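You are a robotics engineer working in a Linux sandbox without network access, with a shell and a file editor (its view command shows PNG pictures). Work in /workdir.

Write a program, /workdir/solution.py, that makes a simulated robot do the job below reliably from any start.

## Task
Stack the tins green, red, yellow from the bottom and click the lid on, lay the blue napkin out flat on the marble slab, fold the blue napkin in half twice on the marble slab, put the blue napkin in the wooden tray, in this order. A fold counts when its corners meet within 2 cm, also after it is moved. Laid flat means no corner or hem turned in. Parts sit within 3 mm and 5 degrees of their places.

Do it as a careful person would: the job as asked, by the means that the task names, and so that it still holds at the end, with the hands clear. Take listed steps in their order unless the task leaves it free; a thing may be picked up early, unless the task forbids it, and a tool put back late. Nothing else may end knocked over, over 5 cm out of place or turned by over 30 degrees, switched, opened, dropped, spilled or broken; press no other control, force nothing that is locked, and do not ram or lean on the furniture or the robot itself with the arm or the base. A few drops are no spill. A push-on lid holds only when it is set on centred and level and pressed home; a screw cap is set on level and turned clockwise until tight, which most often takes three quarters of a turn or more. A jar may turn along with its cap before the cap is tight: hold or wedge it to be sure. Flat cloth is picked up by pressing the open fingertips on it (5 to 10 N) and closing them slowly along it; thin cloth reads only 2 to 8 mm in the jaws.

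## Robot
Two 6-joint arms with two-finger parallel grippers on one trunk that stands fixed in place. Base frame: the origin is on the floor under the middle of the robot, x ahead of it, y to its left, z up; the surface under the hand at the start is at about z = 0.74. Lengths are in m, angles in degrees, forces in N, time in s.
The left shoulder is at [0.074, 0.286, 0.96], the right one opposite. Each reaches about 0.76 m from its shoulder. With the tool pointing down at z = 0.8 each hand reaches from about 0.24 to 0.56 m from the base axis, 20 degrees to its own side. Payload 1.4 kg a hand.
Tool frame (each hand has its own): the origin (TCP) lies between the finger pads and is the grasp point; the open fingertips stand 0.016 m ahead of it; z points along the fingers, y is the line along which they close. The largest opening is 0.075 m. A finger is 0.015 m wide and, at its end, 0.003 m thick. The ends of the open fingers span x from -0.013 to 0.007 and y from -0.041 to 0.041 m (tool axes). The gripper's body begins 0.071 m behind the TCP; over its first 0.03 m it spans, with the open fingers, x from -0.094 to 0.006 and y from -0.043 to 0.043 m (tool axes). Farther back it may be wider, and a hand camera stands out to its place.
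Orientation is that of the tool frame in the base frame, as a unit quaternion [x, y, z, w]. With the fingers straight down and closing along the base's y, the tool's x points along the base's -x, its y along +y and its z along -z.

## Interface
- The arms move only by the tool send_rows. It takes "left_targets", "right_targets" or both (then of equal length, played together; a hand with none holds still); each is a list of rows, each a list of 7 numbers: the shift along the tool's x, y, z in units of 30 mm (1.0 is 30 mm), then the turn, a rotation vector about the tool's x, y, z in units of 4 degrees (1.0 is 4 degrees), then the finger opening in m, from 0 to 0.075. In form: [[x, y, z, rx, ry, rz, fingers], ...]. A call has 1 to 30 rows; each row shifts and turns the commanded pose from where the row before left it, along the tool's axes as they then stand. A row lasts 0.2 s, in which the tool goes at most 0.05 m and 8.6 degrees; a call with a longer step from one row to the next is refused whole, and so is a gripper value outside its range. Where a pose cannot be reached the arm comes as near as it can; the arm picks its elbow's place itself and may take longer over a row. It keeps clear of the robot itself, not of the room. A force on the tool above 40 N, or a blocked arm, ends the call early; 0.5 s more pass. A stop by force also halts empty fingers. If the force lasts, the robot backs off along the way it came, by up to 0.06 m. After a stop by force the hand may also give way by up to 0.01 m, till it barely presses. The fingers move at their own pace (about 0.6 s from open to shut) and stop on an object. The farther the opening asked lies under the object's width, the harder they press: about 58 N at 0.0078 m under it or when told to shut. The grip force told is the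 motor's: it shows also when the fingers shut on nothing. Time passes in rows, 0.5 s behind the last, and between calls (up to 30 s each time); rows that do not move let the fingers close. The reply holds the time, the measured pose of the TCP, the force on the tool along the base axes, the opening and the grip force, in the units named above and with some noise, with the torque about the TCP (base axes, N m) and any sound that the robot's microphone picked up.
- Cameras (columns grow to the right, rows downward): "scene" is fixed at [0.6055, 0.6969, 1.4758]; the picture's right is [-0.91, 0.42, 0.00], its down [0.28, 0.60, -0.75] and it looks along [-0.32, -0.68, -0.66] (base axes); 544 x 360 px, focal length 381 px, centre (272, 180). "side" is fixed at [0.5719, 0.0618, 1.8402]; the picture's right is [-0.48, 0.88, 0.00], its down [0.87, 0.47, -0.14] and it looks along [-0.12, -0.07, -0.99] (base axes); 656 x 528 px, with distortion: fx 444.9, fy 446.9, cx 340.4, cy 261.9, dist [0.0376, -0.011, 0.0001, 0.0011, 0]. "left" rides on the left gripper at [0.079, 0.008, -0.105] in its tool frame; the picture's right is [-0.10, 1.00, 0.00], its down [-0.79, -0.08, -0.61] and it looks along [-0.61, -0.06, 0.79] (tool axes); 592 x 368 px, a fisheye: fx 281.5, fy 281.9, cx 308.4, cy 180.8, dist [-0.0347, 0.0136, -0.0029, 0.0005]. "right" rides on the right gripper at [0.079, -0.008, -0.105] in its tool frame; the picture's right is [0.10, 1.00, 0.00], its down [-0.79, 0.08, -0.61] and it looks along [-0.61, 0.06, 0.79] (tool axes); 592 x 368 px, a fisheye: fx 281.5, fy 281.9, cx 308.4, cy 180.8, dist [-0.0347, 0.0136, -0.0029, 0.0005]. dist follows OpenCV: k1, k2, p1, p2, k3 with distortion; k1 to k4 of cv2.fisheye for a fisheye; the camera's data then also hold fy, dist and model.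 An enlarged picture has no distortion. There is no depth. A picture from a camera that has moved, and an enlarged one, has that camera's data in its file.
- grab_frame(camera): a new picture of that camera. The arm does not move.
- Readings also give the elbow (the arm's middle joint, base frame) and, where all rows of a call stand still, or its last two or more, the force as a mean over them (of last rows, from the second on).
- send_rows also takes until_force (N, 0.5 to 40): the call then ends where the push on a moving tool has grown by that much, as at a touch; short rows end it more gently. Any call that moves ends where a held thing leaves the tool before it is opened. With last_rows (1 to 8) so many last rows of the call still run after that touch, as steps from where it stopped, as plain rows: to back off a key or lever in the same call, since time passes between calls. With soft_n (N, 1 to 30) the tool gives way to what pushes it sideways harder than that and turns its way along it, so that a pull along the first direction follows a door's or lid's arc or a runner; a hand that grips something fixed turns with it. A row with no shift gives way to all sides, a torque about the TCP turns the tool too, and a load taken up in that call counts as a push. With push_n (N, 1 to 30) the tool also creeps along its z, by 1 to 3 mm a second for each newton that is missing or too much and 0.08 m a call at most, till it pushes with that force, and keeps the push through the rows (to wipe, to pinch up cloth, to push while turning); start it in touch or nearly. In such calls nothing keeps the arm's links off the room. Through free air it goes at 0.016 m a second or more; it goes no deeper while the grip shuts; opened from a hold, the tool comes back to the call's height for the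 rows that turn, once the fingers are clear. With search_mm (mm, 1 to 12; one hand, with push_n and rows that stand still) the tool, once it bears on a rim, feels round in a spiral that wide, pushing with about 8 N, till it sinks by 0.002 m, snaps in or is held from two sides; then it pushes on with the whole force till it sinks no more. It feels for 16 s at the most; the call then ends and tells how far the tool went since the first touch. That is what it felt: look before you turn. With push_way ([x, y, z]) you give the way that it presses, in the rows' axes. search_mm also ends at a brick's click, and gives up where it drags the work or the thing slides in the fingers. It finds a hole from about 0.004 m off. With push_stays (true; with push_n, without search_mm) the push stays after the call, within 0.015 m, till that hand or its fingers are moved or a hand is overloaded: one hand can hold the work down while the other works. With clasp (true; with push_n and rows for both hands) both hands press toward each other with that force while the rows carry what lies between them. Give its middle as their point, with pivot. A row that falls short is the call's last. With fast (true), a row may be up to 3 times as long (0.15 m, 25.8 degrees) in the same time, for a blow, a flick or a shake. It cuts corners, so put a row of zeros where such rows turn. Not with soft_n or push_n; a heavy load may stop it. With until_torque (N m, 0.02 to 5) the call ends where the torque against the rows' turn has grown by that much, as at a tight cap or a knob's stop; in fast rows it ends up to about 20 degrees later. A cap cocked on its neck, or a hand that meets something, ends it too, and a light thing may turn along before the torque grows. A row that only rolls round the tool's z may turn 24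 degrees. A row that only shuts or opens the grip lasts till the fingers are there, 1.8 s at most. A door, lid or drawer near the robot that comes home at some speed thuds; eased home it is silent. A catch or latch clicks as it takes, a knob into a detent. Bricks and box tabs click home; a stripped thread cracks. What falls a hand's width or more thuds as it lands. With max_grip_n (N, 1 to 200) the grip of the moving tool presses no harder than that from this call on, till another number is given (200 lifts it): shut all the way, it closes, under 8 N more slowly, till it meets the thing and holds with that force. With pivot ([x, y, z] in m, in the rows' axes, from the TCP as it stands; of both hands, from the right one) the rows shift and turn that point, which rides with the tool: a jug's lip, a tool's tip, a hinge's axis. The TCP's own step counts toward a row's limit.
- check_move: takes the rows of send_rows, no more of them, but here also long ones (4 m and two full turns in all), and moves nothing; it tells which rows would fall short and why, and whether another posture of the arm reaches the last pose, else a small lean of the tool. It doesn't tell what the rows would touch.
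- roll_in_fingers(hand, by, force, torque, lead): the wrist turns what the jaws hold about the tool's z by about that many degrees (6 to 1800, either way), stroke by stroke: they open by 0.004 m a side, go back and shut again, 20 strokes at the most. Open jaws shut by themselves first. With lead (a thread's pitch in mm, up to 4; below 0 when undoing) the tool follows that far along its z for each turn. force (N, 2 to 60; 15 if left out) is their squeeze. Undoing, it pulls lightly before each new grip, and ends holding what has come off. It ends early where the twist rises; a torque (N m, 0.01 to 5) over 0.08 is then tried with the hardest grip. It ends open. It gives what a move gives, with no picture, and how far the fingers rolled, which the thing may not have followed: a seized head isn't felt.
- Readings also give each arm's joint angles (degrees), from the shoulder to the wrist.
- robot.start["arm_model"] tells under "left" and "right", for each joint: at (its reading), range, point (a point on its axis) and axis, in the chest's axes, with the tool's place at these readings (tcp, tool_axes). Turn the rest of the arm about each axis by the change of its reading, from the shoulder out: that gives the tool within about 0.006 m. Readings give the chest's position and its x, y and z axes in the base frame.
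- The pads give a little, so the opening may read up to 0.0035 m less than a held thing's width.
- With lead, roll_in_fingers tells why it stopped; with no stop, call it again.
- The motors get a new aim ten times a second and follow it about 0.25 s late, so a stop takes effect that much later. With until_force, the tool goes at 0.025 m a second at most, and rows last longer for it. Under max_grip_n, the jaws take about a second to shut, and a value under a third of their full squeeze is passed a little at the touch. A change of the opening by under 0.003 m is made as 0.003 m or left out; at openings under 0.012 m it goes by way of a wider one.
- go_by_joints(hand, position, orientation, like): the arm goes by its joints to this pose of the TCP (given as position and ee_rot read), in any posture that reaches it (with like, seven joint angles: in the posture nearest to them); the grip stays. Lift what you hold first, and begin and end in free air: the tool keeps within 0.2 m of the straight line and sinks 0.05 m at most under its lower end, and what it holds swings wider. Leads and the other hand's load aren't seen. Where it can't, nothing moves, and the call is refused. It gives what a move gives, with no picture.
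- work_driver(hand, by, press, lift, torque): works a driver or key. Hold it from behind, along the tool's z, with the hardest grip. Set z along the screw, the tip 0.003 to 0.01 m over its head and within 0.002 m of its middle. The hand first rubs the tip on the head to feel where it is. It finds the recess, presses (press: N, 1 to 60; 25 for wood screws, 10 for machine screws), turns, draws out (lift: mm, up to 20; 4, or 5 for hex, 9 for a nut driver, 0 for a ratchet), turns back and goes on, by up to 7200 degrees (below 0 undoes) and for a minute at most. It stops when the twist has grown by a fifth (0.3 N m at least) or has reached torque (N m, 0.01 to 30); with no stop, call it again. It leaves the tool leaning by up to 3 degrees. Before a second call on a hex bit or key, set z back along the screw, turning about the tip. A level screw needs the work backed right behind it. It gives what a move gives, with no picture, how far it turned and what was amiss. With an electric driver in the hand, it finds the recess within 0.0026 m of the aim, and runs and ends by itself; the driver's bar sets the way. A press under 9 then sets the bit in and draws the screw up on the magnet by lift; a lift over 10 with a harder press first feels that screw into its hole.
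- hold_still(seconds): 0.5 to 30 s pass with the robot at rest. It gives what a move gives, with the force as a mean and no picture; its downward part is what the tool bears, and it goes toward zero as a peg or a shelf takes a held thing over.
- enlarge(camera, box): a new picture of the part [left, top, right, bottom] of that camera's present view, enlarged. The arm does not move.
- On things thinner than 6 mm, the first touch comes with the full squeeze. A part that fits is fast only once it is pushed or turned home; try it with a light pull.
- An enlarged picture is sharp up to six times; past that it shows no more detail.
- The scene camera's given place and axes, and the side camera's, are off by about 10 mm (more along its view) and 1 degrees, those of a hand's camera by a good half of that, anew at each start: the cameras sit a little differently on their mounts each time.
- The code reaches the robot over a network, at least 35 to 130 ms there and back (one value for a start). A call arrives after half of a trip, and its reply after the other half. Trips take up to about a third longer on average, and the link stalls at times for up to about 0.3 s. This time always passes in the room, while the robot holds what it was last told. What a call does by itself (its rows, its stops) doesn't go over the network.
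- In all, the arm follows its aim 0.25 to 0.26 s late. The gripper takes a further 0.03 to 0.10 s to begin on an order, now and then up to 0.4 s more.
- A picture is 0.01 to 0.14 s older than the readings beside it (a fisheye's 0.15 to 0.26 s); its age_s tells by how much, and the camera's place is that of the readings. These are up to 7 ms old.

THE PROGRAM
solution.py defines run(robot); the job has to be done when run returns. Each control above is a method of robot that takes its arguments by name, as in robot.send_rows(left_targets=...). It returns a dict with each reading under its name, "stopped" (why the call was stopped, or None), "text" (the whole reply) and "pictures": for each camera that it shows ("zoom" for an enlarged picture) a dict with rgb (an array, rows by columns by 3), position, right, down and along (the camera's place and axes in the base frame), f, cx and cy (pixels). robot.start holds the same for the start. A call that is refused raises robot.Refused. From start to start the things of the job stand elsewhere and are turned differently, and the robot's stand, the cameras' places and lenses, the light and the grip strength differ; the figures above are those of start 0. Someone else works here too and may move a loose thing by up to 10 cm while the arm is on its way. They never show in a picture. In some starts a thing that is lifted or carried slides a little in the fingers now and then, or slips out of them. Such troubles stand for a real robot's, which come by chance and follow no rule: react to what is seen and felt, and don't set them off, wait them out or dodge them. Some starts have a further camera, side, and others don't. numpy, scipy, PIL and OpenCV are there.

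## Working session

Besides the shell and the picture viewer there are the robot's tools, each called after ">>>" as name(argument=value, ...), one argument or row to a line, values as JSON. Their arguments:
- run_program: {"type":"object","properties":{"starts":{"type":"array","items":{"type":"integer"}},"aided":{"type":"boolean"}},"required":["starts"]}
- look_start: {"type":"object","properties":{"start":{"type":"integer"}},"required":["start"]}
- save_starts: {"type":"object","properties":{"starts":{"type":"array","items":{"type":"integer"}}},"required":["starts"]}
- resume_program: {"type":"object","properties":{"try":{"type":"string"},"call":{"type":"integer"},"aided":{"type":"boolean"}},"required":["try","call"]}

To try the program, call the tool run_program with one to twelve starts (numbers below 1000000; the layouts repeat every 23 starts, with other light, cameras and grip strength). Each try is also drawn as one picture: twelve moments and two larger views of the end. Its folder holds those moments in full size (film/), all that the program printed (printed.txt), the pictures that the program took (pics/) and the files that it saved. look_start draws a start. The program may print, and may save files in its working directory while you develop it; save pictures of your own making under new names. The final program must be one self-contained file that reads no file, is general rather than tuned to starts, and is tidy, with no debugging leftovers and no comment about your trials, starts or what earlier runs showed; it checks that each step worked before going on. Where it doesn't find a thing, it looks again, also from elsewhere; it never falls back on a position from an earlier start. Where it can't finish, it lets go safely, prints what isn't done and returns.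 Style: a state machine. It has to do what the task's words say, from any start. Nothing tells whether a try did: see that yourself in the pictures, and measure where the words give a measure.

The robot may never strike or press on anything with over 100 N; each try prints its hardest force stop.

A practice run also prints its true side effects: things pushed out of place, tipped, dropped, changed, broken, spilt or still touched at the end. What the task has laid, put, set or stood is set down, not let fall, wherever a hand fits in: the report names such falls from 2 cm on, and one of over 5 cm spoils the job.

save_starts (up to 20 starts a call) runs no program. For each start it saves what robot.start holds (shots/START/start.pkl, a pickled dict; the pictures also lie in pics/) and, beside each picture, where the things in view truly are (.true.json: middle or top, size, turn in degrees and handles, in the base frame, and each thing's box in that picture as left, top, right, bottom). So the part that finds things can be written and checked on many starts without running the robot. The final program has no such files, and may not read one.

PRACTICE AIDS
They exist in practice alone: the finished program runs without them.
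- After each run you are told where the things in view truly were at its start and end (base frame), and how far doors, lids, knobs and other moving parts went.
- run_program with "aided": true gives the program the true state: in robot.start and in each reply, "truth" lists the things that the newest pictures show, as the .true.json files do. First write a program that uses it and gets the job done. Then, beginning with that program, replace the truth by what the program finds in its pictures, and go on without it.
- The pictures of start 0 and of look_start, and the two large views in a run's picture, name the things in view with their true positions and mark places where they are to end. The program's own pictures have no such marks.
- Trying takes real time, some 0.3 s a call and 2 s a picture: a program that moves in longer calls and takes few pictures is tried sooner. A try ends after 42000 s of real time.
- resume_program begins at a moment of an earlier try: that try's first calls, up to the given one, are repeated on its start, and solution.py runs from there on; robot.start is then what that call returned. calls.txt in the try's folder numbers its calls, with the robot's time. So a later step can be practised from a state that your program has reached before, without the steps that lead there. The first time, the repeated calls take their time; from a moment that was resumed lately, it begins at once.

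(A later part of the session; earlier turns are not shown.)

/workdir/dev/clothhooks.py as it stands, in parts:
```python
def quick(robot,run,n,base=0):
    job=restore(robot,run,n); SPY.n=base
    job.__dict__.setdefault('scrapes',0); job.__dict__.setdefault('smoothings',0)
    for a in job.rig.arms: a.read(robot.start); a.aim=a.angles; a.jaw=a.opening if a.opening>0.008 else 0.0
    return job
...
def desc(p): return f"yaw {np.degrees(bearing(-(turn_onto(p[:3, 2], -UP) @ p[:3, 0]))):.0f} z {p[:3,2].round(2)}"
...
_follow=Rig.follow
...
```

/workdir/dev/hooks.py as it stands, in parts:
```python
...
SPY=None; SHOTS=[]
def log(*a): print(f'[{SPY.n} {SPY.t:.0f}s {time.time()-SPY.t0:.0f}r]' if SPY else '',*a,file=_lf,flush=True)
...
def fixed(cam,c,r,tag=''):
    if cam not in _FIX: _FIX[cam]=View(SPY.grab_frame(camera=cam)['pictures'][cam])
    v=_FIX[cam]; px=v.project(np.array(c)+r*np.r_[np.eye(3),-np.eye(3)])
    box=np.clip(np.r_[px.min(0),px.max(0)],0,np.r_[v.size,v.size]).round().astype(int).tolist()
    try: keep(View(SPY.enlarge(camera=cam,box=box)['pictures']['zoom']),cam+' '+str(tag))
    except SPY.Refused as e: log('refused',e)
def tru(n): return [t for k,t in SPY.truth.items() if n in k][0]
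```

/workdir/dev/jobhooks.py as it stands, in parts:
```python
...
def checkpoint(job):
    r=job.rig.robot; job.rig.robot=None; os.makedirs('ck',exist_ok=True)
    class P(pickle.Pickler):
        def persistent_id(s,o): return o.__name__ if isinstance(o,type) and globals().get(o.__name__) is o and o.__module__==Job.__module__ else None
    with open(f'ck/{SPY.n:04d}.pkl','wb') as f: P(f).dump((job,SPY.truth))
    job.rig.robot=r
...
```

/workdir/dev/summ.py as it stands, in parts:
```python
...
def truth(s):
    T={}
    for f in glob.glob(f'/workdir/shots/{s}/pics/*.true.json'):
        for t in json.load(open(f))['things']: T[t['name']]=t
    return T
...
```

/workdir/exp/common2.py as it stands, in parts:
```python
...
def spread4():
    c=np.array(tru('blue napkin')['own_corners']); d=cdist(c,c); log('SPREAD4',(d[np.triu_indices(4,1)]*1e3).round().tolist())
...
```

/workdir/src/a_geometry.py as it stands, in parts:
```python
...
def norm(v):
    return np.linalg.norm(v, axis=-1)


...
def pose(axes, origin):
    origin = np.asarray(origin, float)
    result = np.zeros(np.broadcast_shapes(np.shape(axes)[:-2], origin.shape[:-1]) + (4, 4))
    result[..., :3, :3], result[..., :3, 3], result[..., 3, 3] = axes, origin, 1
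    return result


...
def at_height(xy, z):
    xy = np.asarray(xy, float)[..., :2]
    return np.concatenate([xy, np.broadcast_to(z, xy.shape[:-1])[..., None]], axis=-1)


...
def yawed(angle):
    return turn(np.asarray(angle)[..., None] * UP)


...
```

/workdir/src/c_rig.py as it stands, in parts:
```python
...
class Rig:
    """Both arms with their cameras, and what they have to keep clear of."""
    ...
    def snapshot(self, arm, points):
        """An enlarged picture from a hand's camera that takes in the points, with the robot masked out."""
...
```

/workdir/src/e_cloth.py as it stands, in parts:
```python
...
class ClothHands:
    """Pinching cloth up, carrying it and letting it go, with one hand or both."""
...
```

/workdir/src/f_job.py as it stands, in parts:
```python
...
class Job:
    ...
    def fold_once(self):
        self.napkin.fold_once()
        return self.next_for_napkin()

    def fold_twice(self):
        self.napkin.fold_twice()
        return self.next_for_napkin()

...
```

```bash
cd /workdir; cat dev/x.sh dev/hooks.py dev/jobhooks.py dev/clothhooks.py exp/common2.py exp/full.py dev/n.py dev/v.py dev/lib.py dev/logs.sh; ls exp
```

```text
#!/bin/bash
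cd /workdir; dev/mkexp.sh src/*.py dev/hooks.py dev/jobhooks.py dev/clothhooks.py "$@"


# ================================================================ DEV HOOKS
import pickle, time, os, traceback, copy
np.set_printoptions(precision=4, suppress=True, linewidth=180)
_lf = open('log.txt', 'a') if '/runs/' in os.getcwd() else None
class Spy:
    def __init__(s, robot, n=0):
        s._r=robot; s.n=n; s.start=robot.start; s.Refused=robot.Refused; s.truth={}; s.t=robot.start.get('time',0); s.see(robot.start); s.t0=time.time(); print(time.strftime('%H:%M:%S'),file=_lf)
    def see(s,r):
        for t in r.get('truth') or []: s.truth[t['name']]=t
        s.t=r.get('time',s.t); s.last=r
    def __getattr__(s, name):
        f=getattr(s._r,name)
        def call(**k):
            s.n+=1; r=f(**k); s.see(r)
            extra=[l for l in r['text'].splitlines() if not l.startswith(('time','left_','right_','chest','taken')) and 'f, cx' not in l and 'joints allow' not in l]
            if extra or r['stopped']: log('  REPLY',name,r['stopped'],extra,r.get('left_joint angles'),r.get('right_joint angles'))
            return r
        return call
SPY=None; SHOTS=[]
def log(*a): print(f'[{SPY.n} {SPY.t:.0f}s {time.time()-SPY.t0:.0f}r]' if SPY else '',*a,file=_lf,flush=True)
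def keep(view,tag='',**k):
    v=copy.copy(view); v.rgb=view.rgb.clip(0,255).astype(np.uint8)
    os.makedirs('v',exist_ok=True); pickle.dump(dict(view=v.__dict__,tag=tag,n=SPY.n,truth=copy.deepcopy(SPY.truth),**k),open(f'v/{SPY.n:04d}.pkl','wb'))
def _wrap(cls,name,after):
    f=getattr(cls,name)
    def g(self,*a,**k):
        r=f(self,*a,**k); after(self,r,*a,**k); return r
    setattr(cls,name,g)
_keep=lambda rig,v,arm,*a,**k: keep(v,arm.name,hand=arm.pose,opening=arm.opening,slab=rig.slab.__dict__)
_wrap(Rig,'snapshot',_keep); _wrap(Rig,'look',_keep)
_FIX={}
def fixed(cam,c,r,tag=''):
    if cam not in _FIX: _FIX[cam]=View(SPY.grab_frame(camera=cam)['pictures'][cam])
    v=_FIX[cam]; px=v.project(np.array(c)+r*np.r_[np.eye(3),-np.eye(3)])
    box=np.clip(np.r_[px.min(0),px.max(0)],0,np.r_[v.size,v.size]).round().astype(int).tolist()
    try: keep(View(SPY.enlarge(camera=cam,box=box)['pictures']['zoom']),cam+' '+str(tag))
    except SPY.Refused as e: log('refused',e)
def tru(n): return [t for k,t in SPY.truth.items() if n in k][0]
def rel(a,b):
    try: return ((np.array(tru(a)['centre'])-tru(b)['centre'])*1e3).round(1),tru(a)['tilt']
    except Exception: return ''
def _cg(t,v): h=t.held; log('  grip',t.load,(t.grip[:3,3]*1e3).round(1),'tilt',np.degrees(h[:2,2]).round(1),'open',t.carrier.opening)
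_wrap(Tiffin,'check_grip',_cg)
_wrap(Tiffin,'plan',lambda t,r,n:log('PLAN',n,r[0].name,r[2]))
_wrap(Tiffin,'aim_at_stack',lambda t,r:log('  aimed',rel(t.load,t.stack[-1]),((t.held[:3,3]-t.places[t.stack[-1]])*1e3).round(1)))
_wrap(Tiffin,'refind',lambda t,r,a,n:log('  refind',n,r[:3,3],np.degrees(r[:2,2]).round(1)))
Job.note=lambda j,e:log('SETBACK',j.state,repr(e),[f.name for f in traceback.extract_tb(e.__traceback__) if f.name!='g'][1:])
def checkpoint(job):
    r=job.rig.robot; job.rig.robot=None; os.makedirs('ck',exist_ok=True)
    class P(pickle.Pickler):
        def persistent_id(s,o): return o.__name__ if isinstance(o,type) and globals().get(o.__name__) is o and o.__module__==Job.__module__ else None
    with open(f'ck/{SPY.n:04d}.pkl','wb') as f: P(f).dump((job,SPY.truth))
    job.rig.robot=r
def restore(robot,run,n):
    global SPY
    class U(pickle.Unpickler):
        def persistent_load(s,name): return globals()[name]
    job,truth=U(open(f'/workdir/runs/{run}/ck/{n:04d}.pkl','rb')).load()
    SPY=job.rig.robot=Spy(robot,n); SPY.truth={**truth,**SPY.truth}
    return job
_wrap(Job,'step',lambda j,r:(log('STATE ->',j.state),checkpoint(j)))
RESUME=None
def main(job): job.run()
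def run(robot):
    global SPY
    if RESUME: job=restore(robot,*RESUME)
    else: SPY=Spy(robot); job=Job(SPY)
    try: main(job)
    except Exception: log(traceback.format_exc())
    log('END')
def quick(robot,run,n,base=0):
    job=restore(robot,run,n); SPY.n=base
    job.__dict__.setdefault('scrapes',0); job.__dict__.setdefault('smoothings',0)
    for a in job.rig.arms: a.read(robot.start); a.aim=a.angles; a.jaw=a.opening if a.opening>0.008 else 0.0
    return job
def nap(tag=''):
    t=tru('blue napkin'); c=np.array(t['own_corners']); log('NAP',tag,(c*1e3).round().astype(int).tolist(),'open',t['lies_open'],'top',t['top_z'],'jaws',[round(SPY.last[h+'_opening']*1e3,1) for h in HANDS if h+'_opening' in SPY.last]); return c
def desc(p): return f"yaw {np.degrees(bearing(-(turn_onto(p[:3, 2], -UP) @ p[:3, 0]))):.0f} z {p[:3,2].round(2)}"
def close_up(rig,arm,r=0.06): rig.snapshot(arm,ring(arm.tip,r))
def script(f,*ck):
    global run
    def run(robot):
        job=quick(robot,*ck)
        try: f(job,job.rig,ClothHands(job.rig))
        except Exception: log(traceback.format_exc())
        log('END')
_wrap(ClothHands,'rub',lambda h,r,p,w,f:log('  drawn',w[[0,-1]],f,[(a.name,a.opening,((a.tip-q[:3,3])*1e3).round().tolist()) for a,q in p.items()]))
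LASTN={}
def _ci(c,r,plan,views): LASTN['views']=list(views)
_wrap(Cloth,'__init__',_ci)
def _dump():
    os.makedirs('n',exist_ok=True); pickle.dump(LASTN['d'],open(f"n/{LASTN['d']['n']:04d}.pkl",'wb'))
def _obs(n,r,centre,*a):
    c=n.cloth; im=np.zeros(c.plan.points.shape,np.uint8)
    for v in LASTN['views'][::-1]:
        s=v.shows(c.plan.points); im[s]=v.sample(c.plan.points).clip(0,255)[s]
    t=SPY.truth.get('blue napkin'); sl=n.rig.slab; tc=None
    if t: tc=sl.centre+(np.array(t['own_corners'])-SPY.truth['marble slab']['top'])@yawed(sl.yaw).T
    who=[f.name for f in traceback.extract_stack() if f.name not in('g','_obs')][-1]
    LASTN['d']=dict(n=SPY.n,who=who,im=cv2.imencode('.png',im)[1],centre=c.plan.points.mean((0,1)),c=c.centre,outline=c.outline,hem=c.near_hem(),true=tc,open=t and t['lies_open'],bites=[],slab=sl.__dict__); _dump()
    log('  seen',who,len(LASTN['views']),'share',round(c.share,2),'hem',norm(np.diff(c.near_hem(),axis=0)).round(3),'open',t and t['lies_open'])
_wrap(Napkin,'observe',_obs)
_pinch=ClothHands.pinch
def _pn(h,bites):
    if 'd' in LASTN: LASTN['d']['bites']+=[(b.edge,b.inward) for b in bites.values()]; _dump()
    _pinch(h,bites)
ClothHands.pinch=_pn
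FILM=False
_follow=Rig.follow
def _fo(rig,routes,pace=0.03):
    r=np.array(list(routes.values())[0])
    if FILM and traceback.extract_stack()[-2].name=='carry' and r[:,2,3].max()>1.0:
        j=r[:,2,3].argmax()+1; _follow(rig,{a:q[:j] for a,q in routes.items()},pace)
        fixed('scene',np.mean([a.tip for a in routes],0)-0.16*UP,0.21,'hang'); routes={a:q[j:] for a,q in routes.items()}
    _follow(rig,routes,pace)
Rig.follow=_fo
Cloth.__getstate__=lambda c:{**c.__dict__,'views':[]}
Plan.__getstate__=lambda p:{**p.__dict__,'points':p.points.astype(np.float32)}
def _shape(j,r,*a):
    c=j.napkin.cloth
    try:
        co=c.corners(); sides=np.roll(co,-1,0)-co; m=lambda x:(np.array(x)*1e3).round().astype(int).tolist()
        s=['sides',m(norm(sides)),'cg',m(c.gaps(co)),'eg',m(c.gaps((co+np.linspace(0.1,.9,12)[:,None,None]*sides).reshape(-1,3)).max())]
        if 'blue napkin' in SPY.truth: tc=np.array(tru('blue napkin')['own_corners']); s+=['true',m(norm(np.roll(tc,-1,0)-tc)),m(norm(tc[:2]-tc[2:])),tru('blue napkin')['lies_open']]
        log('  SHAPE',j.state,'->',r,*s)
        if j.folds and 'blue napkin' in SPY.truth: nap()
    except Exception as e: log('  SHAPE',e)
_wrap(Job,'next_for_napkin',_shape)
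_wrap(Cloth,'creases',lambda c,r,v:log('  ridges',[[*((q[0]-c.centre)[:2]*1e3).round().astype(int).tolist(),round(q[2]*1e3)] for q in r],'top',SPY.truth.get('blue napkin',{}).get('top_z')))
LIMIT=2400
def _lim(j,r):
    if time.time()-SPY.t0>LIMIT and j.folds is None: raise TimeoutError('dev limit')
_wrap(Job,'step',_lim)
def look(c,r=0.12,tag='',cams=('scene','side')):
    for cam in cams:
        try: fixed(cam,c,r,tag)
        except Exception as e: log('nocam',e)
    return nap(tag)
def spread4():
    c=np.array(tru('blue napkin')['own_corners']); d=cdist(c,c); log('SPREAD4',(d[np.triu_indices(4,1)]*1e3).round().tolist())
def rub(rig,strokes,force,opening=0.0,yaw=None,after=None):
    """strokes: arm -> points"""
    P={}
    for arm,pts in strokes.items():
        pts=np.array(pts)
        rolls,tilts=np.radians(combinations(np.arange(-105,106,15),np.arange(-40,41,10)))
        yaws=arm.outward(pts[0])+rolls
        poses=hand_pose(pts[:,None]+0.006*UP+0*rolls[:,None],yaws,tilts)
        costs=sum(rig.strain(arm,shifted(poses[[0,-1]],l*UP),max(opening,0.01),other_balls=NO_ARM if len(strokes)>1 else None).sum(0) for l in (0,0.035))+tilts**2+(0.3*rolls**2 if yaw is None else 3*wrap(yaws-yaw,np.pi)**2)
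        P[arm]=poses[:,costs.argmin()]; log('rub',arm.name,costs.min(),desc(P[arm][0]))
    for arm,p in P.items(): rig.travel(arm,shifted(p[0],0.035*UP),opening)
    rig.follow({a:[p[0]] for a,p in P.items()},0.015); rig.settle({a:p[0] for a,p in P.items()},0.0015,2)
    rig.press({a:-force*UP for a in P},3)
    T={}
    for arm,p in P.items():
        an=arm.solve(p)[0]; tr=an+arm.chain.torques(an,p[:,:3,3],-force*UP)/JOINT_STIFFNESS; T[arm]=tr[1:]-tr[0]+arm.aim
    t0={a:a.tip for a in P}; nap('pressed')
    rig.send(T); log('moved',{a.name:((a.tip-t0[a])*1e3).round().tolist() for a in P})
    if after: after()
    rig.follow({a:[shifted(a.pose,0.002*UP),shifted(a.pose,0.035*UP)] for a in P},0.015)
def fold2(job,rig,hands):
    n=job.napkin
    nr,fr,fl,nl=corners=n.cloth.corners(); c=corners.mean(0)
    along=unit(nl+fl-nr-fr); arm=rig.left; rig.rest(rig.right)
    b=Bite(c+0.02*AHEAD-0.026*along,along,30.0,0.062)
    hands.pinch({arm:b})
    end=rig.slab.centre+0.1*LEFT; onward=LEFT
    top = end - 0.19 * onward + 0.14 * UP
    way = np.array([top, *drape(top - 0.025 * UP, end + 0.018 * UP, 1.6)])
    hands.carry({arm:[arm.tip+0.14*UP,*way]},np.pi/2-bearing(along),0.9,0.015)
    hands.release([arm])
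    n.observe(end-0.04*onward,0.15); job.folds=1; job.next_for_napkin(); checkpoint(job)
    look(end-0.04*onward,0.12,'released'); spread4()
def trace(pic=True):
    def fo(rig,routes,pace=0.03):
        if traceback.extract_stack()[-2].name!='carry': return _follow(rig,routes,pace)
        a=list(routes)[0]
        for i in range(-1,len(routes[a])):
            if i>=0: _follow(rig,{b:q[i:i+1] for b,q in routes.items()},pace)
            look(a.tip-0.04*LEFT,0.11,str(i),('scene',)); c=np.array(tru('blue napkin')['own_corners'])
            log('   hand',(a.tip*1e3).round(),desc(a.pose),'x',a.pose[:3,0].round(2),'rel',((c-c.mean(0))*1e3).round().astype(int).tolist())
    Rig.follow=fo
def main(job):
    while job.state!='done' and job.visits[job.state]<12:
        s=job.state; job.visits[s]+=1; job.step()
        if s in('fold_once','fold_twice','put_away'): look(job.napkin.cloth.centre,0.14,s,('scene',)); spread4()
        if s=='put_away' and job.state!='find_napkin': break
#!/usr/bin/env python3
# n.py RUNGLOB cols size [who filter] [lo hi]
import sys,os; sys.path.insert(0,"/workdir/dev"); os.system("rm -f /workdir/view/v.png")
from lib import *
def recs(run):
    for r in sorted(sum([glob.glob(f'/workdir/runs/{a}')+glob.glob(f'/workdir/runs/{a}_*') for a in run.split(',')],[])):
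        for f in sorted(glob.glob(r+'/n/*.pkl')):
            d=pickle.load(open(f,'rb')); d['name']=os.path.basename(r).replace('_start','/'); yield d
def draw(d,size,R=0.23):
    im=cv2.imdecode(d['im'],1); o=d['outline']; c=(o.min(0)+o.max(0))/2; k=size/(2*R); h=(len(im)-1)/2000
    px=lambda p:tuple(((np.array(p)-c)[:2]*k+size/2).round().astype(int).tolist())
    M=np.array([[k/1000,0,(d['centre'][0]-h-c[0])*k+size/2],[0,k/1000,(d['centre'][1]-h-c[1])*k+size/2]])
    im=cv2.warpAffine(cv2.GaussianBlur(im,(0,0),max(0.3,350/k)),M,(size,size))
    if d['true'] is not None:
        for i,p in enumerate(d['true']): cv2.circle(im,px(p),4,[(255,0,0),(255,255,0),(0,255,0),(255,0,255)][i],2)
    for e,i in d['bites']: cv2.line(im,px(e-0.01*i),px(e+0.028*i),(255,60,0),3)
    cv2.line(im,px(d['hem'][0]-0.008*AHEAD),px(d['hem'][1]-0.008*AHEAD),(0,255,0),1)
    for j,t in enumerate([f"{d['name']} {d['n']}",f"{d['who']} {d['open']}"]):
        for col,w in (((0,0,0),3),((255,255,255),1)): cv2.putText(im,t,(2,[11,size-4][j]),0,0.42,col,w,cv2.LINE_AA)
    return im
if __name__=='__main__':
    a=sys.argv[1:]; ds=[d for d in recs(a[0]) if (len(a)<4 or any(t in d['who'] for t in a[3].split(','))) and (len(a)<6 or int(a[4])<=d['n']<=int(a[5]))]
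    print(len(ds)); save('v',montage([draw(d,int(a[2]),float(os.environ.get('R',0.23))) for d in ds],int(a[1])))
#!/usr/bin/env python3
# v.py run lo hi [cols size tagfilter]
from lib import *
a=sys.argv[1:]
os.system("rm -f /workdir/view/v.png"); vs=views(a[0],int(a[1]),int(a[2])); cols=int(a[3]) if len(a)>3 else 4; sz=int(a[4]) if len(a)>4 else 400
if len(a)>5: vs=[d for d in vs if any(t in d['tag'] for t in a[5].split(','))]
print(len(vs)); save('v',montage([label(u8(d['v'].rgb),f"{d['n']} {d['tag']}") for d in vs],cols,sz,sz))
import sys,glob,pickle,os
sys.path.insert(0,'/workdir/dev')
from mont import *
for _f in sorted(glob.glob('/workdir/src/*.py')): exec(compile(open(_f).read(),_f,'exec'))
np.set_printoptions(precision=4, suppress=True, linewidth=180)
def lv(f):
    d=pickle.load(open(f,'rb')); v=View.__new__(View); v.__dict__=d['view']; v.rgb=v.rgb.astype(np.float32); d['v']=v; v.__dict__.setdefault('glare',225)
    if 'slab' in d: d['slab']=Square(**d['slab'])
    return d
def rundir(r): return sorted(glob.glob(f'/workdir/runs/{r}')+glob.glob(f'/workdir/runs/{r}_*'))[0]
def views(r,lo=0,hi=99999): return [lv(f) for f in sorted(glob.glob(rundir(r)+'/v/*.pkl')) if lo<=int(os.path.basename(f)[:4])<=hi]
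def u8(a): return np.ascontiguousarray(np.clip(a,0,255).astype(np.uint8))
def ck(run,n=None):
    class U(pickle.Unpickler):
        def persistent_load(s,name): return globals()[name]
    fs=sorted(glob.glob(rundir(run)+'/ck/*.pkl'))
    return U(open(fs[-1] if n is None else f'{rundir(run)}/ck/{n:04d}.pkl','rb')).load()
import json
def things(s): 
    T={}
    for f in glob.glob(f'/workdir/shots/{s}/pics/*.true.json'): T.update({t['name']:t for t in json.load(open(f))['things']})
    return T
class FakeRobot:
    def __init__(s,n): s.start=load(n)
def fake(n):
    rig=Rig(FakeRobot(n)); T=things(n); rig.slab=Square(np.array(T['marble slab']['top']),0.0,SLAB_SIDE)
    g=np.array(T['green tiffin tin']['centre']); rig.posts['lid']=(at_height(g,0.871),0.045); rig.posts['knob']=(at_height(g,0.888),0.013)
    return rig,T
#!/bin/bash
# logs.sh RUN [grep pattern] [width]
for d in /workdir/runs/$1*; do echo "== $(basename $d)"; grep -v "^    \|^$\|Traceback" $d/log.txt | grep -E "${2:-.}" | sed "s/np.float64//g" | cut -c1-${3:-170}; done
c1.py
c2.py
c3.py
c4.py
cal3.py
cal4.py
calib.py
common.py
common2.py
d1.py
d2.py
d3.py
d4.py
d5.py
d6.py
d7.py
d8.py
e1.py
film.py
full.py
g1.py
g2.py
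g3.py
g4.py
geom0.py
ident.py
lib0.py
probe.py
s1.py
s2.py
t1.py
view0.py
w1.py
```

```bash
cd /workdir; dev/logs.sh 051 "SETBACK|Error|END|SHAPE|SPREAD|NAP|drawn" 220 | grep -v "SHAPE stretch" | awk '/==/{print;next} /fold_|put_away|SPREAD|NAP/' | cut -c1-230; cd dev; python3 v.py 051_start12 440 520 4 400 scene
```

```text
== 051_start12
[462 739s 1534r]   SHAPE fold_once -> fold_twice sides [155, 318, 162, 321] cg [1, 4, 9, 3] eg 2 true [3, 311, 10, 307] [314, 304] 0.5
[462 739s 1534r] NAP  [[419, 436, 753], [418, 433, 752], [409, 122, 754], [413, 129, 760]] open 0.5 top 0.771 jaws []
[464 739s 1535r] NAP fold_once [[419, 436, 753], [418, 433, 752], [409, 122, 754], [413, 129, 760]] open 0.5 top 0.771 jaws []
[464 739s 1535r] SPREAD4 [3.0, 314.0, 307.0, 311.0, 304.0, 10.0]
[480 781s 1707r]   SHAPE fold_twice -> put_away sides [160, 165, 165, 154] cg [7, 9, 3, 1] eg 8 true [25, 8, 33, 14] [22, 37] 0.25
[480 781s 1707r] NAP  [[491, 251, 751], [475, 232, 751], [481, 232, 756], [497, 261, 758]] open 0.25 top 0.78 jaws []
[481 781s 1707r] NAP fold_twice [[491, 251, 751], [475, 232, 751], [481, 232, 756], [497, 261, 758]] open 0.25 top 0.78 jaws []
[481 781s 1707r] SPREAD4 [25.0, 22.0, 14.0, 8.0, 37.0, 33.0]
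[499 818s 1925r]   SHAPE put_away -> fetch sides [159, 192, 154, 176] cg [3, 11, 3, 3] eg 2 true [17, 27, 31, 46] [22, 56] 0.28
[500 818s 1926r] NAP put_away [[535, 533, 746], [520, 526, 746], [527, 549, 758], [539, 578, 757]] open 0.28 top 0.771 jaws []
[500 818s 1926r] SPREAD4 [17.0, 22.0, 46.0, 27.0, 56.0, 31.0]
== 051_start18
[547 793s 1494r]   SHAPE smooth -> fold_once sides [311, 318, 318, 313] cg [5, 4, 3, 4] eg 3 true [308, 314, 311, 306] [435, 440] 0.97
[570 853s 1618r]   SHAPE fold_once -> fold_twice sides [161, 319, 154, 316] cg [7, 2, 7, 1] eg 2 true [313, 17, 311, 13] [317, 306] 0.5
[570 853s 1618r] NAP  [[469, -130, 753], [468, 183, 751], [452, 187, 752], [466, -123, 764]] open 0.5 top 0.764 jaws []
[572 853s 1619r] NAP fold_once [[469, -130, 753], [468, 183, 751], [452, 187, 752], [466, -123, 764]] open 0.5 top 0.764 jaws []
[572 853s 1619r] SPREAD4 [313.0, 317.0, 13.0, 17.0, 306.0, 311.0]
[590 897s 1842r]   SHAPE fold_twice -> put_away sides [163, 158, 147, 156] cg [7, 7, 3, 3] eg 6 true [20, 9, 20, 18] [25, 15] 0.26
[590 897s 1842r] NAP  [[366, -22, 754], [374, -4, 757], [372, 2, 751], [362, -8, 765]] open 0.26 top 0.78 jaws []
[591 897s 1842r] NAP fold_twice [[366, -22, 754], [374, -4, 757], [372, 2, 751], [362, -8, 765]] open 0.26 top 0.78 jaws []
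[591 897s 1842r] SPREAD4 [20.0, 25.0, 18.0, 9.0, 15.0, 20.0]
[610 932s 2058r]   SHAPE put_away -> done sides [165, 156, 152, 155] cg [8, 13, 2, 4] eg 9 true [22, 9, 19, 18] [16, 18] 0.25
[610 932s 2058r] NAP  [[513, 289, 751], [524, 308, 752], [521, 302, 746], [509, 304, 761]] open 0.25 top 0.777 jaws []
[611 932s 2059r] NAP put_away [[513, 289, 751], [524, 308, 752], [521, 302, 746], [509, 304, 761]] open 0.25 top 0.777 jaws []
[611 932s 2059r] SPREAD4 [22.0, 16.0, 18.0, 9.0, 18.0, 19.0]
== 051_start3
[482 735s 1321r]   SHAPE smooth -> fold_once sides [313, 317, 308, 313] cg [2, 6, 3, 2] eg 3 true [315, 307, 308, 308] [437, 439] 0.97
[502 798s 1477r]   SHAPE fold_once -> fold_twice sides [158, 315, 158, 328] cg [3, 0, 7, 2] eg 7 true [311, 15, 315, 15] [304, 322] 0.51
[502 798s 1477r] NAP  [[416, -173, 761], [403, 138, 754], [416, 131, 754], [413, -184, 752]] open 0.51 top 0.763 jaws []
[504 798s 1478r] NAP fold_once [[416, -173, 761], [403, 138, 754], [416, 131, 754], [413, -184, 752]] open 0.51 top 0.763 jaws []
[504 798s 1478r] SPREAD4 [311.0, 304.0, 15.0, 15.0, 322.0, 315.0]
[520 837s 1594r]   SHAPE fold_twice -> put_away sides [137, 154, 140, 177] cg [17, 4, 3, 12] eg 13 true [49, 34, 41, 40] [15, 48] 0.24
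[520 837s 1594r] NAP  [[475, -61, 754], [436, -32, 750], [466, -49, 751], [440, -80, 753]] open 0.24 top 0.787 jaws []
[521 837s 1594r] NAP fold_twice [[475, -61, 754], [436, -32, 750], [466, -49, 751], [440, -80, 753]] open 0.24 top 0.787 jaws []
[521 837s 1594r] SPREAD4 [49.0, 15.0, 40.0, 34.0, 48.0, 41.0]
[541 873s 1761r]   SHAPE put_away -> fetch sides [146, 180, 149, 158] cg [3, 31, 2, 31] eg 27 true [29, 19, 45, 52] [10, 33] 0.23
[542 873s 1762r] NAP put_away [[539, 260, 754], [512, 258, 745], [530, 260, 749], [499, 228, 748]] open 0.23 top 0.788 jaws []
[542 873s 1762r] SPREAD4 [29.0, 10.0, 52.0, 19.0, 33.0, 45.0]
== 051_start5
[497 772s 1593r]   SHAPE smooth -> fold_once sides [309, 315, 312, 314] cg [4, 2, 0, 8] eg 3 true [306, 305, 311, 307] [446, 424] 0.96
[529 846s 1907r]   SHAPE fold_once -> lay_flat sides [174, 351, 152, 319] cg [4, 37, 8, 2] eg 23 true [312, 51, 313, 32] [343, 282] 0.54
[531 846s 1908r] NAP fold_once [[466, 364, 759], [478, 52, 751], [437, 22, 757], [468, 333, 766]] open 0.54 top 0.766 jaws []
[531 846s 1908r] SPREAD4 [312.0, 343.0, 32.0, 51.0, 282.0, 313.0]
== 051_start8
[670 1130s 2936r]   SHAPE smooth -> fold_once sides [310, 308, 299, 306] cg [4, 2, 3, 5] eg 4 true [304, 308, 292, 309] [433, 425] 0.93
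[693 1196s 3074r]   SHAPE fold_once -> fold_twice sides [156, 320, 162, 315] cg [2, 5, 5, 2] eg 3 true [308, 9, 310, 6] [313, 305] 0.5
[693 1196s 3074r] NAP  [[470, 20, 756], [462, 328, 755], [469, 333, 754], [472, 23, 751]] open 0.5 top 0.762 jaws []
[695 1196s 3075r] NAP fold_once [[470, 20, 756], [462, 328, 755], [469, 333, 754], [472, 23, 751]] open 0.5 top 0.762 jaws []
[695 1196s 3075r] SPREAD4 [308.0, 313.0, 6.0, 9.0, 305.0, 310.0]
[713 1235s 3197r]   SHAPE fold_twice -> put_away sides [165, 159, 155, 154] cg [3, 13, 3, 3] eg 6 true [26, 18, 21, 6] [16, 30] 0.25
[713 1235s 3197r] NAP  [[495, 156, 754], [492, 182, 751], [504, 169, 751], [492, 152, 751]] open 0.25 top 0.781 jaws []
[714 1235s 3197r] NAP fold_twice [[495, 156, 754], [492, 182, 751], [504, 169, 751], [492, 152, 751]] open 0.25 top 0.781 jaws []
[714 1235s 3197r] SPREAD4 [26.0, 16.0, 6.0, 18.0, 30.0, 21.0]
[734 1275s 3315r]   SHAPE put_away -> done sides [167, 153, 158, 158] cg [4, 5, 3, 4] eg 3 true [16, 13, 12, 7] [17, 11] 0.25
[734 1275s 3315r] NAP  [[618, 446, 755], [619, 459, 746], [631, 453, 746], [620, 448, 749]] open 0.25 top 0.77 jaws []
[735 1275s 3315r] NAP put_away [[618, 446, 755], [619, 459, 746], [631, 453, 746], [620, 448, 749]] open 0.25 top 0.77 jaws []
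[735 1275s 3315r] SPREAD4 [16.0, 17.0, 7.0, 13.0, 11.0, 12.0]
== 051_start9
3
```

```bash
cd /workdir/dev; R=0.19 python3 n.py 051 5 330 halve,put_away; cat mkexp.sh; ls ../runs/051_start12/v | tail -20
```

```text
13
#!/bin/bash
cd /workdir; cat "$@" > solution.py; python3 -m py_compile solution.py
0266.pkl
0283.pkl
0300.pkl
0320.pkl
0341.pkl
0344.pkl
0347.pkl
0351.pkl
0429.pkl
0432.pkl
0435.pkl
0439.pkl
0459.pkl
0462.pkl
0464.pkl
0480.pkl
0481.pkl
0484.pkl
0499.pkl
0500.pkl
```

View /workdir/view/v.png

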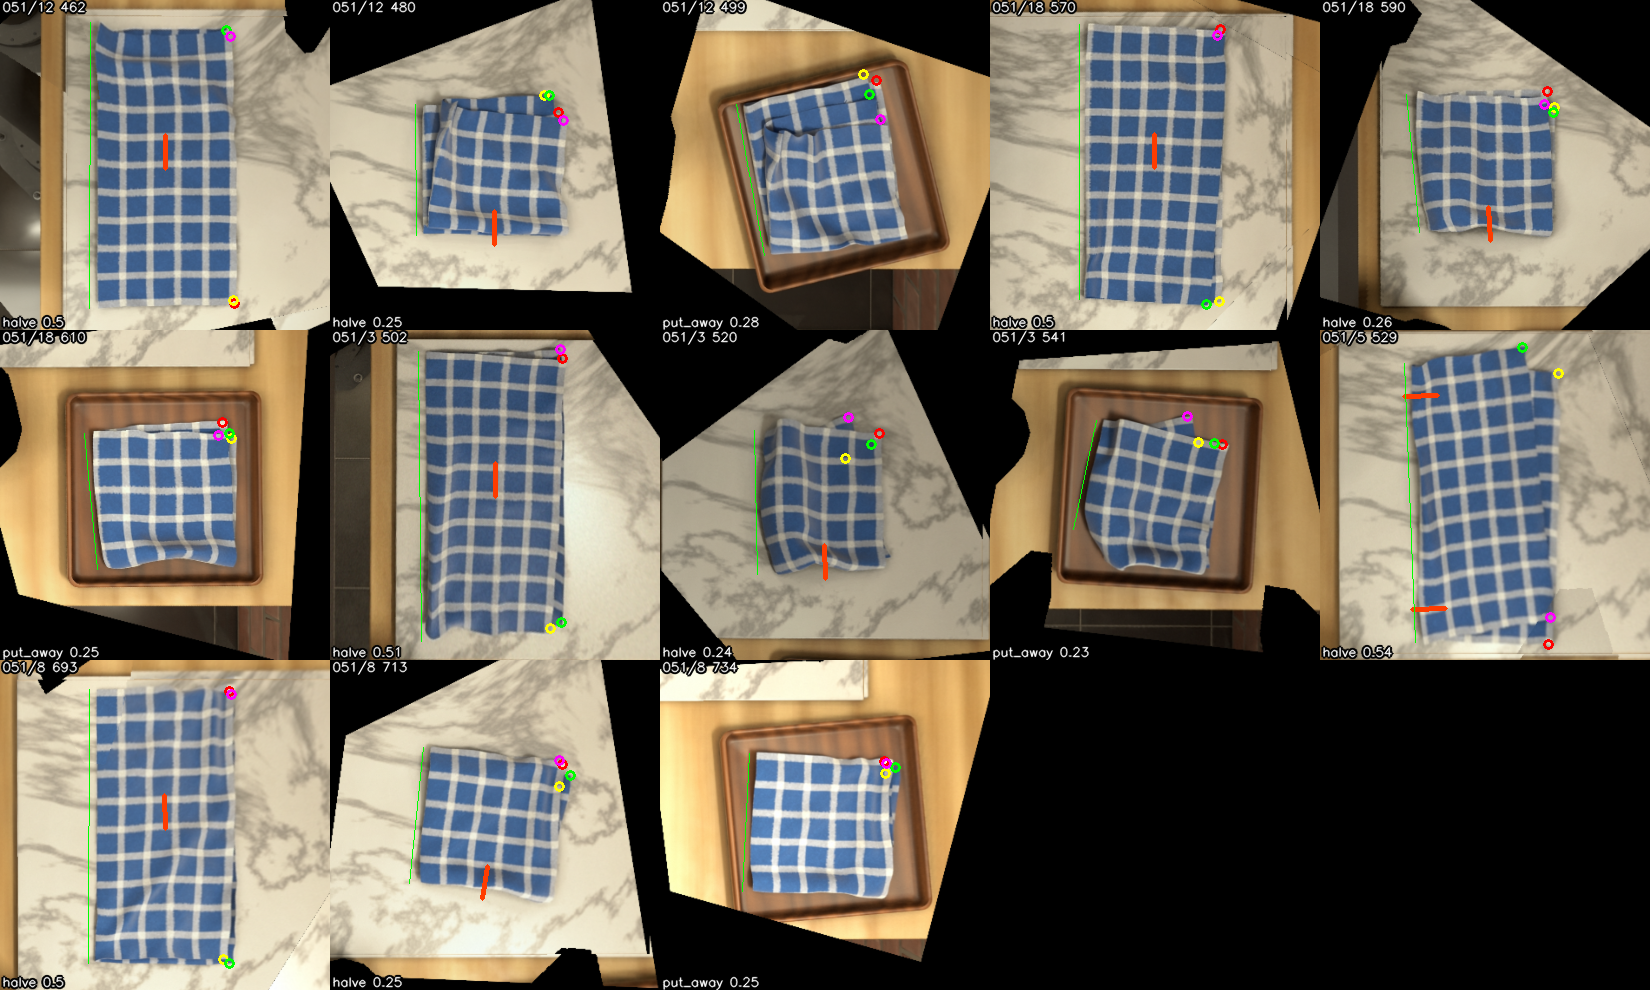

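```bash
cd /workdir; for s in 12 3 18 5 8; do ls runs/051_start$s/ck | tr '\n' ' '; echo; done; head -3 runs/051_start12/calls.txt; grep -nE "^ *(439|462|464)\b" runs/051_start12/calls.txt | cut -c1-150;  grep -nE "^ *(482|502|504)\b" runs/051_start3/calls.txt | cut -c1-150; grep -nE "^ *(547)\b" runs/051_start18/calls.txt | cut -c1-150; grep -nE "^ *(497)\b" runs/051_start5/calls.txt | cut -c1-150; grep -nE "^ *(670)\b" runs/051_start8/calls.txt | cut -c1-150; cat src/b1_view.py | head -110
```

```text
0071.pkl 0079.pkl 0083.pkl 0089.pkl 0135.pkl 0177.pkl 0225.pkl 0229.pkl 0248.pkl 0266.pkl 0283.pkl 0300.pkl 0320.pkl 0344.pkl 0432.pkl 0439.pkl 0462.pkl 0480.pkl 0499.pkl 
0072.pkl 0080.pkl 0125.pkl 0167.pkl 0200.pkl 0245.pkl 0249.pkl 0265.pkl 0286.pkl 0305.pkl 0322.pkl 0346.pkl 0416.pkl 0482.pkl 0502.pkl 0520.pkl 0541.pkl 
0071.pkl 0079.pkl 0130.pkl 0176.pkl 0208.pkl 0252.pkl 0256.pkl 0274.pkl 0291.pkl 0306.pkl 0327.pkl 0350.pkl 0372.pkl 0471.pkl 0547.pkl 0570.pkl 0590.pkl 0610.pkl 
0071.pkl 0079.pkl 0127.pkl 0173.pkl 0215.pkl 0219.pkl 0239.pkl 0257.pkl 0273.pkl 0290.pkl 0310.pkl 0328.pkl 0352.pkl 0450.pkl 0497.pkl 0529.pkl 0556.pkl 0579.pkl 0604.pkl 
0072.pkl 0080.pkl 0125.pkl 0173.pkl 0221.pkl 0228.pkl 0242.pkl 0262.pkl 0282.pkl 0303.pkl 0319.pkl 0337.pkl 0354.pkl 0371.pkl 0391.pkl 0421.pkl 0438.pkl 0456.pkl 0480.pkl 0572.pkl 0670.pkl 0693.pkl 0713.pkl 0734.pkl 
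1 0.1 s grab_frame
2 0.1 s grab_frame
3 0.2 s grab_frame
439:439 663.0 s enlarge
462:462 739.1 s enlarge
464:464 739.5 s enlarge
482:482 735.3 s enlarge
502:502 797.7 s enlarge
504:504 798.2 s enlarge
547:547 793.0 s enlarge
497:497 771.7 s enlarge
670:670 1130.6 s enlarge


# ---------------------------------------------------------------- pictures

class View:
    """A picture with its lens and the pose from which it was taken."""

    def __init__(self, picture, balance=(1, 1, 1)):
        self.rgb = np.asarray(picture["rgb"] * np.asarray(balance), np.float32)
        self.glare = 230 * balance[0]
        self.size = np.array(self.rgb.shape[1::-1])
        self.focal = np.array([picture["f"], picture.get("fy", picture["f"])])
        self.centre = np.array([picture["cx"], picture["cy"]]) - 0.5
        self.fisheye = [*picture["dist"][::-1], 1] if picture.get("model") == "fisheye" else None
        axes = np.c_[picture["right"], picture["down"], picture["along"]]
        self.frame = pose(turn(rotvec_of(axes)), picture["position"])
        self.free = np.ones(self.rgb.shape[:2], np.uint8)

    @property
    def eye(self):
        return self.frame[:3, 3]

    def pixels(self, local):
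        if self.fisheye is None:
            return local[..., :2] / np.maximum(local[..., 2:], 1e-3) * self.focal + self.centre
        angle = np.arctan2(norm(local[..., :2]), local[..., 2])
        bent = angle * np.polyval(self.fisheye, angle ** 2)
        return unit(local[..., :2]) * bent[..., None] * self.focal + self.centre

    def project(self, points):
        return self.pixels(apply(inverse(self.frame), points))

    def rays(self, pixels):
        """Directions in the camera's axes."""
        plane = (np.asarray(pixels, float) - self.centre) / self.focal
        if self.fisheye is None:
            return unit(at_height(plane, 1.0))
        angles = np.linspace(0, 1.5, 400)
        angle = np.interp(norm(plane), angles * np.polyval(self.fisheye, angles ** 2), angles)
        return at_height(unit(plane) * np.sin(angle)[..., None], np.cos(angle))

    def read(self, pixels, image=None):
        image = self.rgb if image is None else image
        places = np.clip(pixels, -9, 3e4).astype(np.float32).reshape(-1, pixels.shape[-2], 2)
        return cv2.remap(image, places, None, cv2.INTER_LINEAR).reshape(pixels.shape[:-1] + image.shape[2:])

    def sample(self, points, image=None):
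        return self.read(self.project(points), image)

    def shows(self, points):
        return self.sample(points, self.free) > 0

    def cover(self, points):
        """Marks what lies behind the convex body with these corners as hidden."""
        local = apply(inverse(self.frame), points)
        local = local[local[:, 2] > 0.01]
        if len(local) > 2:
            cv2.fillConvexPoly(self.free, cv2.convexHull(self.pixels(local).round().astype(np.int32)), 0)


class Plan:
    """A square grid on a level plane, for looking at pictures from above."""

    def __init__(self, centre, reach, cell):
        self.cell = cell
        self.origin = np.asarray(centre) - [reach, reach, 0]
        count = int(round(2 * reach / cell)) + 1
        self.points = self.place(np.dstack(np.meshgrid(np.arange(count), np.arange(count))))

    def place(self, cells):
        return self.origin + level(np.asarray(cells) * self.cell)

    def cells(self, points):
        return (points - self.origin)[..., :2] / self.cell

    def best(self, score):
        return self.points[np.unravel_index(np.argmax(score), score.shape)]


def peak_offset(before, peak, after):
    """Where the parabola through three samples has its top, from the middle one."""
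    return 0.5 * (before - after) / np.minimum(before - 2 * peak + after, -1e-9)


# ---------------------------------------------------------------- the slab and the fingertips

def looks_like_marble(rgb):
    red, green, blue = np.moveaxis(rgb, -1, 0)
    return (blue > 0.64 * red) & (blue < 1.1 * red) & (green > 105) & (green > 0.8 * red)


def looks_like_wood(rgb):
    red, green, blue = np.moveaxis(rgb, -1, 0)
    return (blue < 0.62 * red) & (red > 70) & (green > 0.58 * red) & (green < 0.95 * red)


def best_square(plan, votes, side):
    """The square with most votes inside and fewest around it, after its score (1 at best)."""
    best = (-np.inf, None)
    for yaw in np.radians(np.arange(-45, 45, 3)):
        patch = Plan(np.zeros(3), round(0.9 * side / plan.cell) * plan.cell, plan.cell)
        beyond = Square(np.zeros(3), yaw, side).beyond(patch.points)
        inside, around = beyond < 0, (beyond >= 0) & (beyond < 0.08 * side)
        score = cv2.filter2D(votes, -1, (inside / inside.sum() - around / around.sum()) / 2)
        if score.max() > best[0]:
            best = (score.max(), Square(plan.best(score), yaw, side))
    return best


def find_slab(view):
```

```bash
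cd /workdir; cat > exp/common3.py <<'EOF'
MOMENTS={}
def moment(run,ck,call):
    for l in open(f'/workdir/runs/{run}/calls.txt'):
        if l.split()[0]==str(call): MOMENTS[float(l.split()[1])]=(run,ck,call)
for _m in [('051_start12',439,439),('051_start3',482,482),('051_start18',547,547),('051_start5',497,497),('051_start8',670,670),
           ('051_start12',462,464),('051_start3',502,504),('051_start18',570,572),('051_start8',693,695)]: moment(*_m)
def auto(f):
    global run
    def run(robot):
        k=min(MOMENTS,key=lambda k:abs(k-robot.start['time'])); job=quick(robot,*MOMENTS[k]); log('FROM',MOMENTS[k])
        try: f(job,job.rig,job.napkin)
        except Exception: log(traceback.format_exc())
        log('END')
def truec(rig):
    sl=rig.slab; return sl.centre+(np.array(tru('blue napkin')['own_corners'])-SPY.truth['marble slab']['top'])@yawed(sl.yaw).T
mm=lambda x:(np.array(x)*1e3).round().astype(int).tolist()
def peek(rig,arms,tag,cams=('scene',),r=0.2):
    mid=np.mean([a.tip for a in arms],0)
    for cam in cams:
        try: fixed(cam,(mid+at_height(mid,0.75))/2,r,tag)
        except Exception as e: pass
    c=truec(rig); log('PEEK',tag,'mid',mm(mid),'rel',mm(c-at_height(mid,0.75)),'len',mm(norm(c-mid)),'jaw',[round(a.opening*1e3,1) for a in arms],[desc(a.pose) for a in arms]); return c
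def watch(own=True,every=0):
    pinch,release=ClothHands.pinch,ClothHands.release
    def pn(h,bites):
        c=truec(h.rig); mid=np.mean([b.middle for b in bites.values()],0); log('PEEK before mid',mm(mid),'rel',mm(c-mid))
        pinch(h,bites); peek(h.rig,list(bites),'pinched')
        if own:
            for a in bites: h.rig.snapshot(a,at_height(a.tip+0.19*np.array([[1],[-1]])*a.pose[:3,1]+0.08*np.array([[[1]],[[-1]]])*a.pose[:3,0],0.75).reshape(-1,3))
    def rl(h,arms):
        arms=list(arms); peek(h.rig,arms,'landed',r=0.14); release(h,arms); peek(h.rig,arms,'released',r=0.14); spread4()
    def fo(rig,routes,pace=0.03):
        if traceback.extract_stack()[-2].name!='carry': return _follow(rig,routes,pace)
        n=len(list(routes.values())[0]); step=every or n
        for i in range(0,n,step):
            _follow(rig,{b:q[i:i+step] for b,q in routes.items()},pace); peek(rig,list(routes),f'way{i}',r=0.15)
    ClothHands.pinch,ClothHands.release,Rig.follow=pn,rl,fo
EOF
cat > exp/f1.py <<'EOF'
def f(job,rig,n):
    watch(every=2)
    n.fold_once(); job.folds=1; checkpoint(job); log('CK')
    n.fold_twice(); job.folds=2; checkpoint(job); log('CK')
auto(f)
EOF
dev/x.sh exp/common2.py exp/common3.py exp/f1.py && python3 -c "import solution; print(solution.MOMENTS)"
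```

```text
{663.0: ('051_start12', 439, 439), 735.3: ('051_start3', 482, 482), 793.0: ('051_start18', 547, 547), 771.7: ('051_start5', 497, 497), 1130.6: ('051_start8', 670, 670), 739.5: ('051_start12', 462, 464), 798.2: ('051_start3', 502, 504), 853.7: ('051_start18', 570, 572), 1196.2: ('051_start8', 693, 695)}
```

>>> resume_program(
  try="051_start12",
  call=439,
  aided=true,
)

```text
start 12: the program ran to its end; ended at 775 s after 83 calls; force stops 0; side effects: none; picture: runs/052_start12/film.png
truly, at the start (base frame, m): green tiffin tin middle [0.26, 0.551, 0.763], turned -24.0 degrees; red tiffin tin middle [0.317, 0.032, 0.763], turned 156.0 degrees; yellow tiffin tin middle [0.288, 0.695, 0.763], turned 36.0 degrees; tiffin lid middle [0.317, -0.096, 0.754], turned -175.0 degrees; blue napkin middle [0.559, -0.014, 0.765], its own corners [[0.563, 0.01, 0.741], [0.651, -0.032, 0.743], [0.579, 0.042, 0.743], [0.472, -0.009, 0.745]], 16% lying open; marble slab top [0.41, 0.29, 0.75], turned -90.0 degrees; lunch tray top [0.482, 0.605, 0.745], turned -93.0 degrees; wooden tray middle [0.482, 0.605, 0.751], turned -93.0 degrees
truly, at the end (base frame, m): green tiffin tin middle [0.255, 0.596, 0.763], turned -23.0 degrees; red tiffin tin middle [0.255, 0.596, 0.803], turned -106.0 degrees; yellow tiffin tin middle [0.255, 0.597, 0.843], turned 36.0 degrees; tiffin lid middle [0.255, 0.597, 0.874], turned -40.0 degrees; blue napkin middle [0.423, 0.325, 0.755], its own corners [[0.504, 0.269, 0.751], [0.496, 0.253, 0.751], [0.515, 0.264, 0.756], [0.502, 0.267, 0.761]], 25% lying open; marble slab top [0.41, 0.29, 0.75], turned -90.0 degrees; lunch tray top [0.479, 0.633, 0.745], turned -104.0 degrees
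```

>>> resume_program(
  try="051_start3",
  call=482,
  aided=true,
)

```text
start 3: the program ran to its end; ended at 846 s after 80 calls; force stops 0; side effects: none; picture: runs/053_start3/film.png
truly, at the start (base frame, m): green tiffin tin middle [0.268, 0.246, 0.763], turned 179.0 degrees; red tiffin tin middle [0.286, -0.251, 0.763], turned -85.0 degrees; yellow tiffin tin middle [0.268, 0.382, 0.763], turned 123.0 degrees; tiffin lid middle [0.315, -0.394, 0.754], turned 178.0 degrees; blue napkin middle [0.486, -0.386, 0.766], its own corners [[0.471, -0.356, 0.741], [0.581, -0.354, 0.741], [0.487, -0.323, 0.741], [0.366, -0.42, 0.741]], 17% lying open; marble slab top [0.41, -0.01, 0.75], turned -90.0 degrees; lunch tray top [0.461, 0.31, 0.745], turned -87.0 degrees; wooden tray middle [0.461, 0.31, 0.751], turned -87.0 degrees
truly, at the end (base frame, m): green tiffin tin middle [0.268, 0.246, 0.763], turned 179.0 degrees; red tiffin tin middle [0.268, 0.247, 0.803], turned -105.0 degrees; yellow tiffin tin middle [0.268, 0.247, 0.843], turned 125.0 degrees; tiffin lid middle [0.268, 0.247, 0.874], turned -98.0 degrees; blue napkin middle [0.406, 0.006, 0.757], its own corners [[0.479, -0.071, 0.758], [0.437, -0.037, 0.752], [0.474, -0.075, 0.754], [0.467, -0.076, 0.755]], 24% lying open; marble slab top [0.41, -0.01, 0.75], turned -90.0 degrees; lunch tray top [0.461, 0.31, 0.745], turned -87.0 degrees
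```

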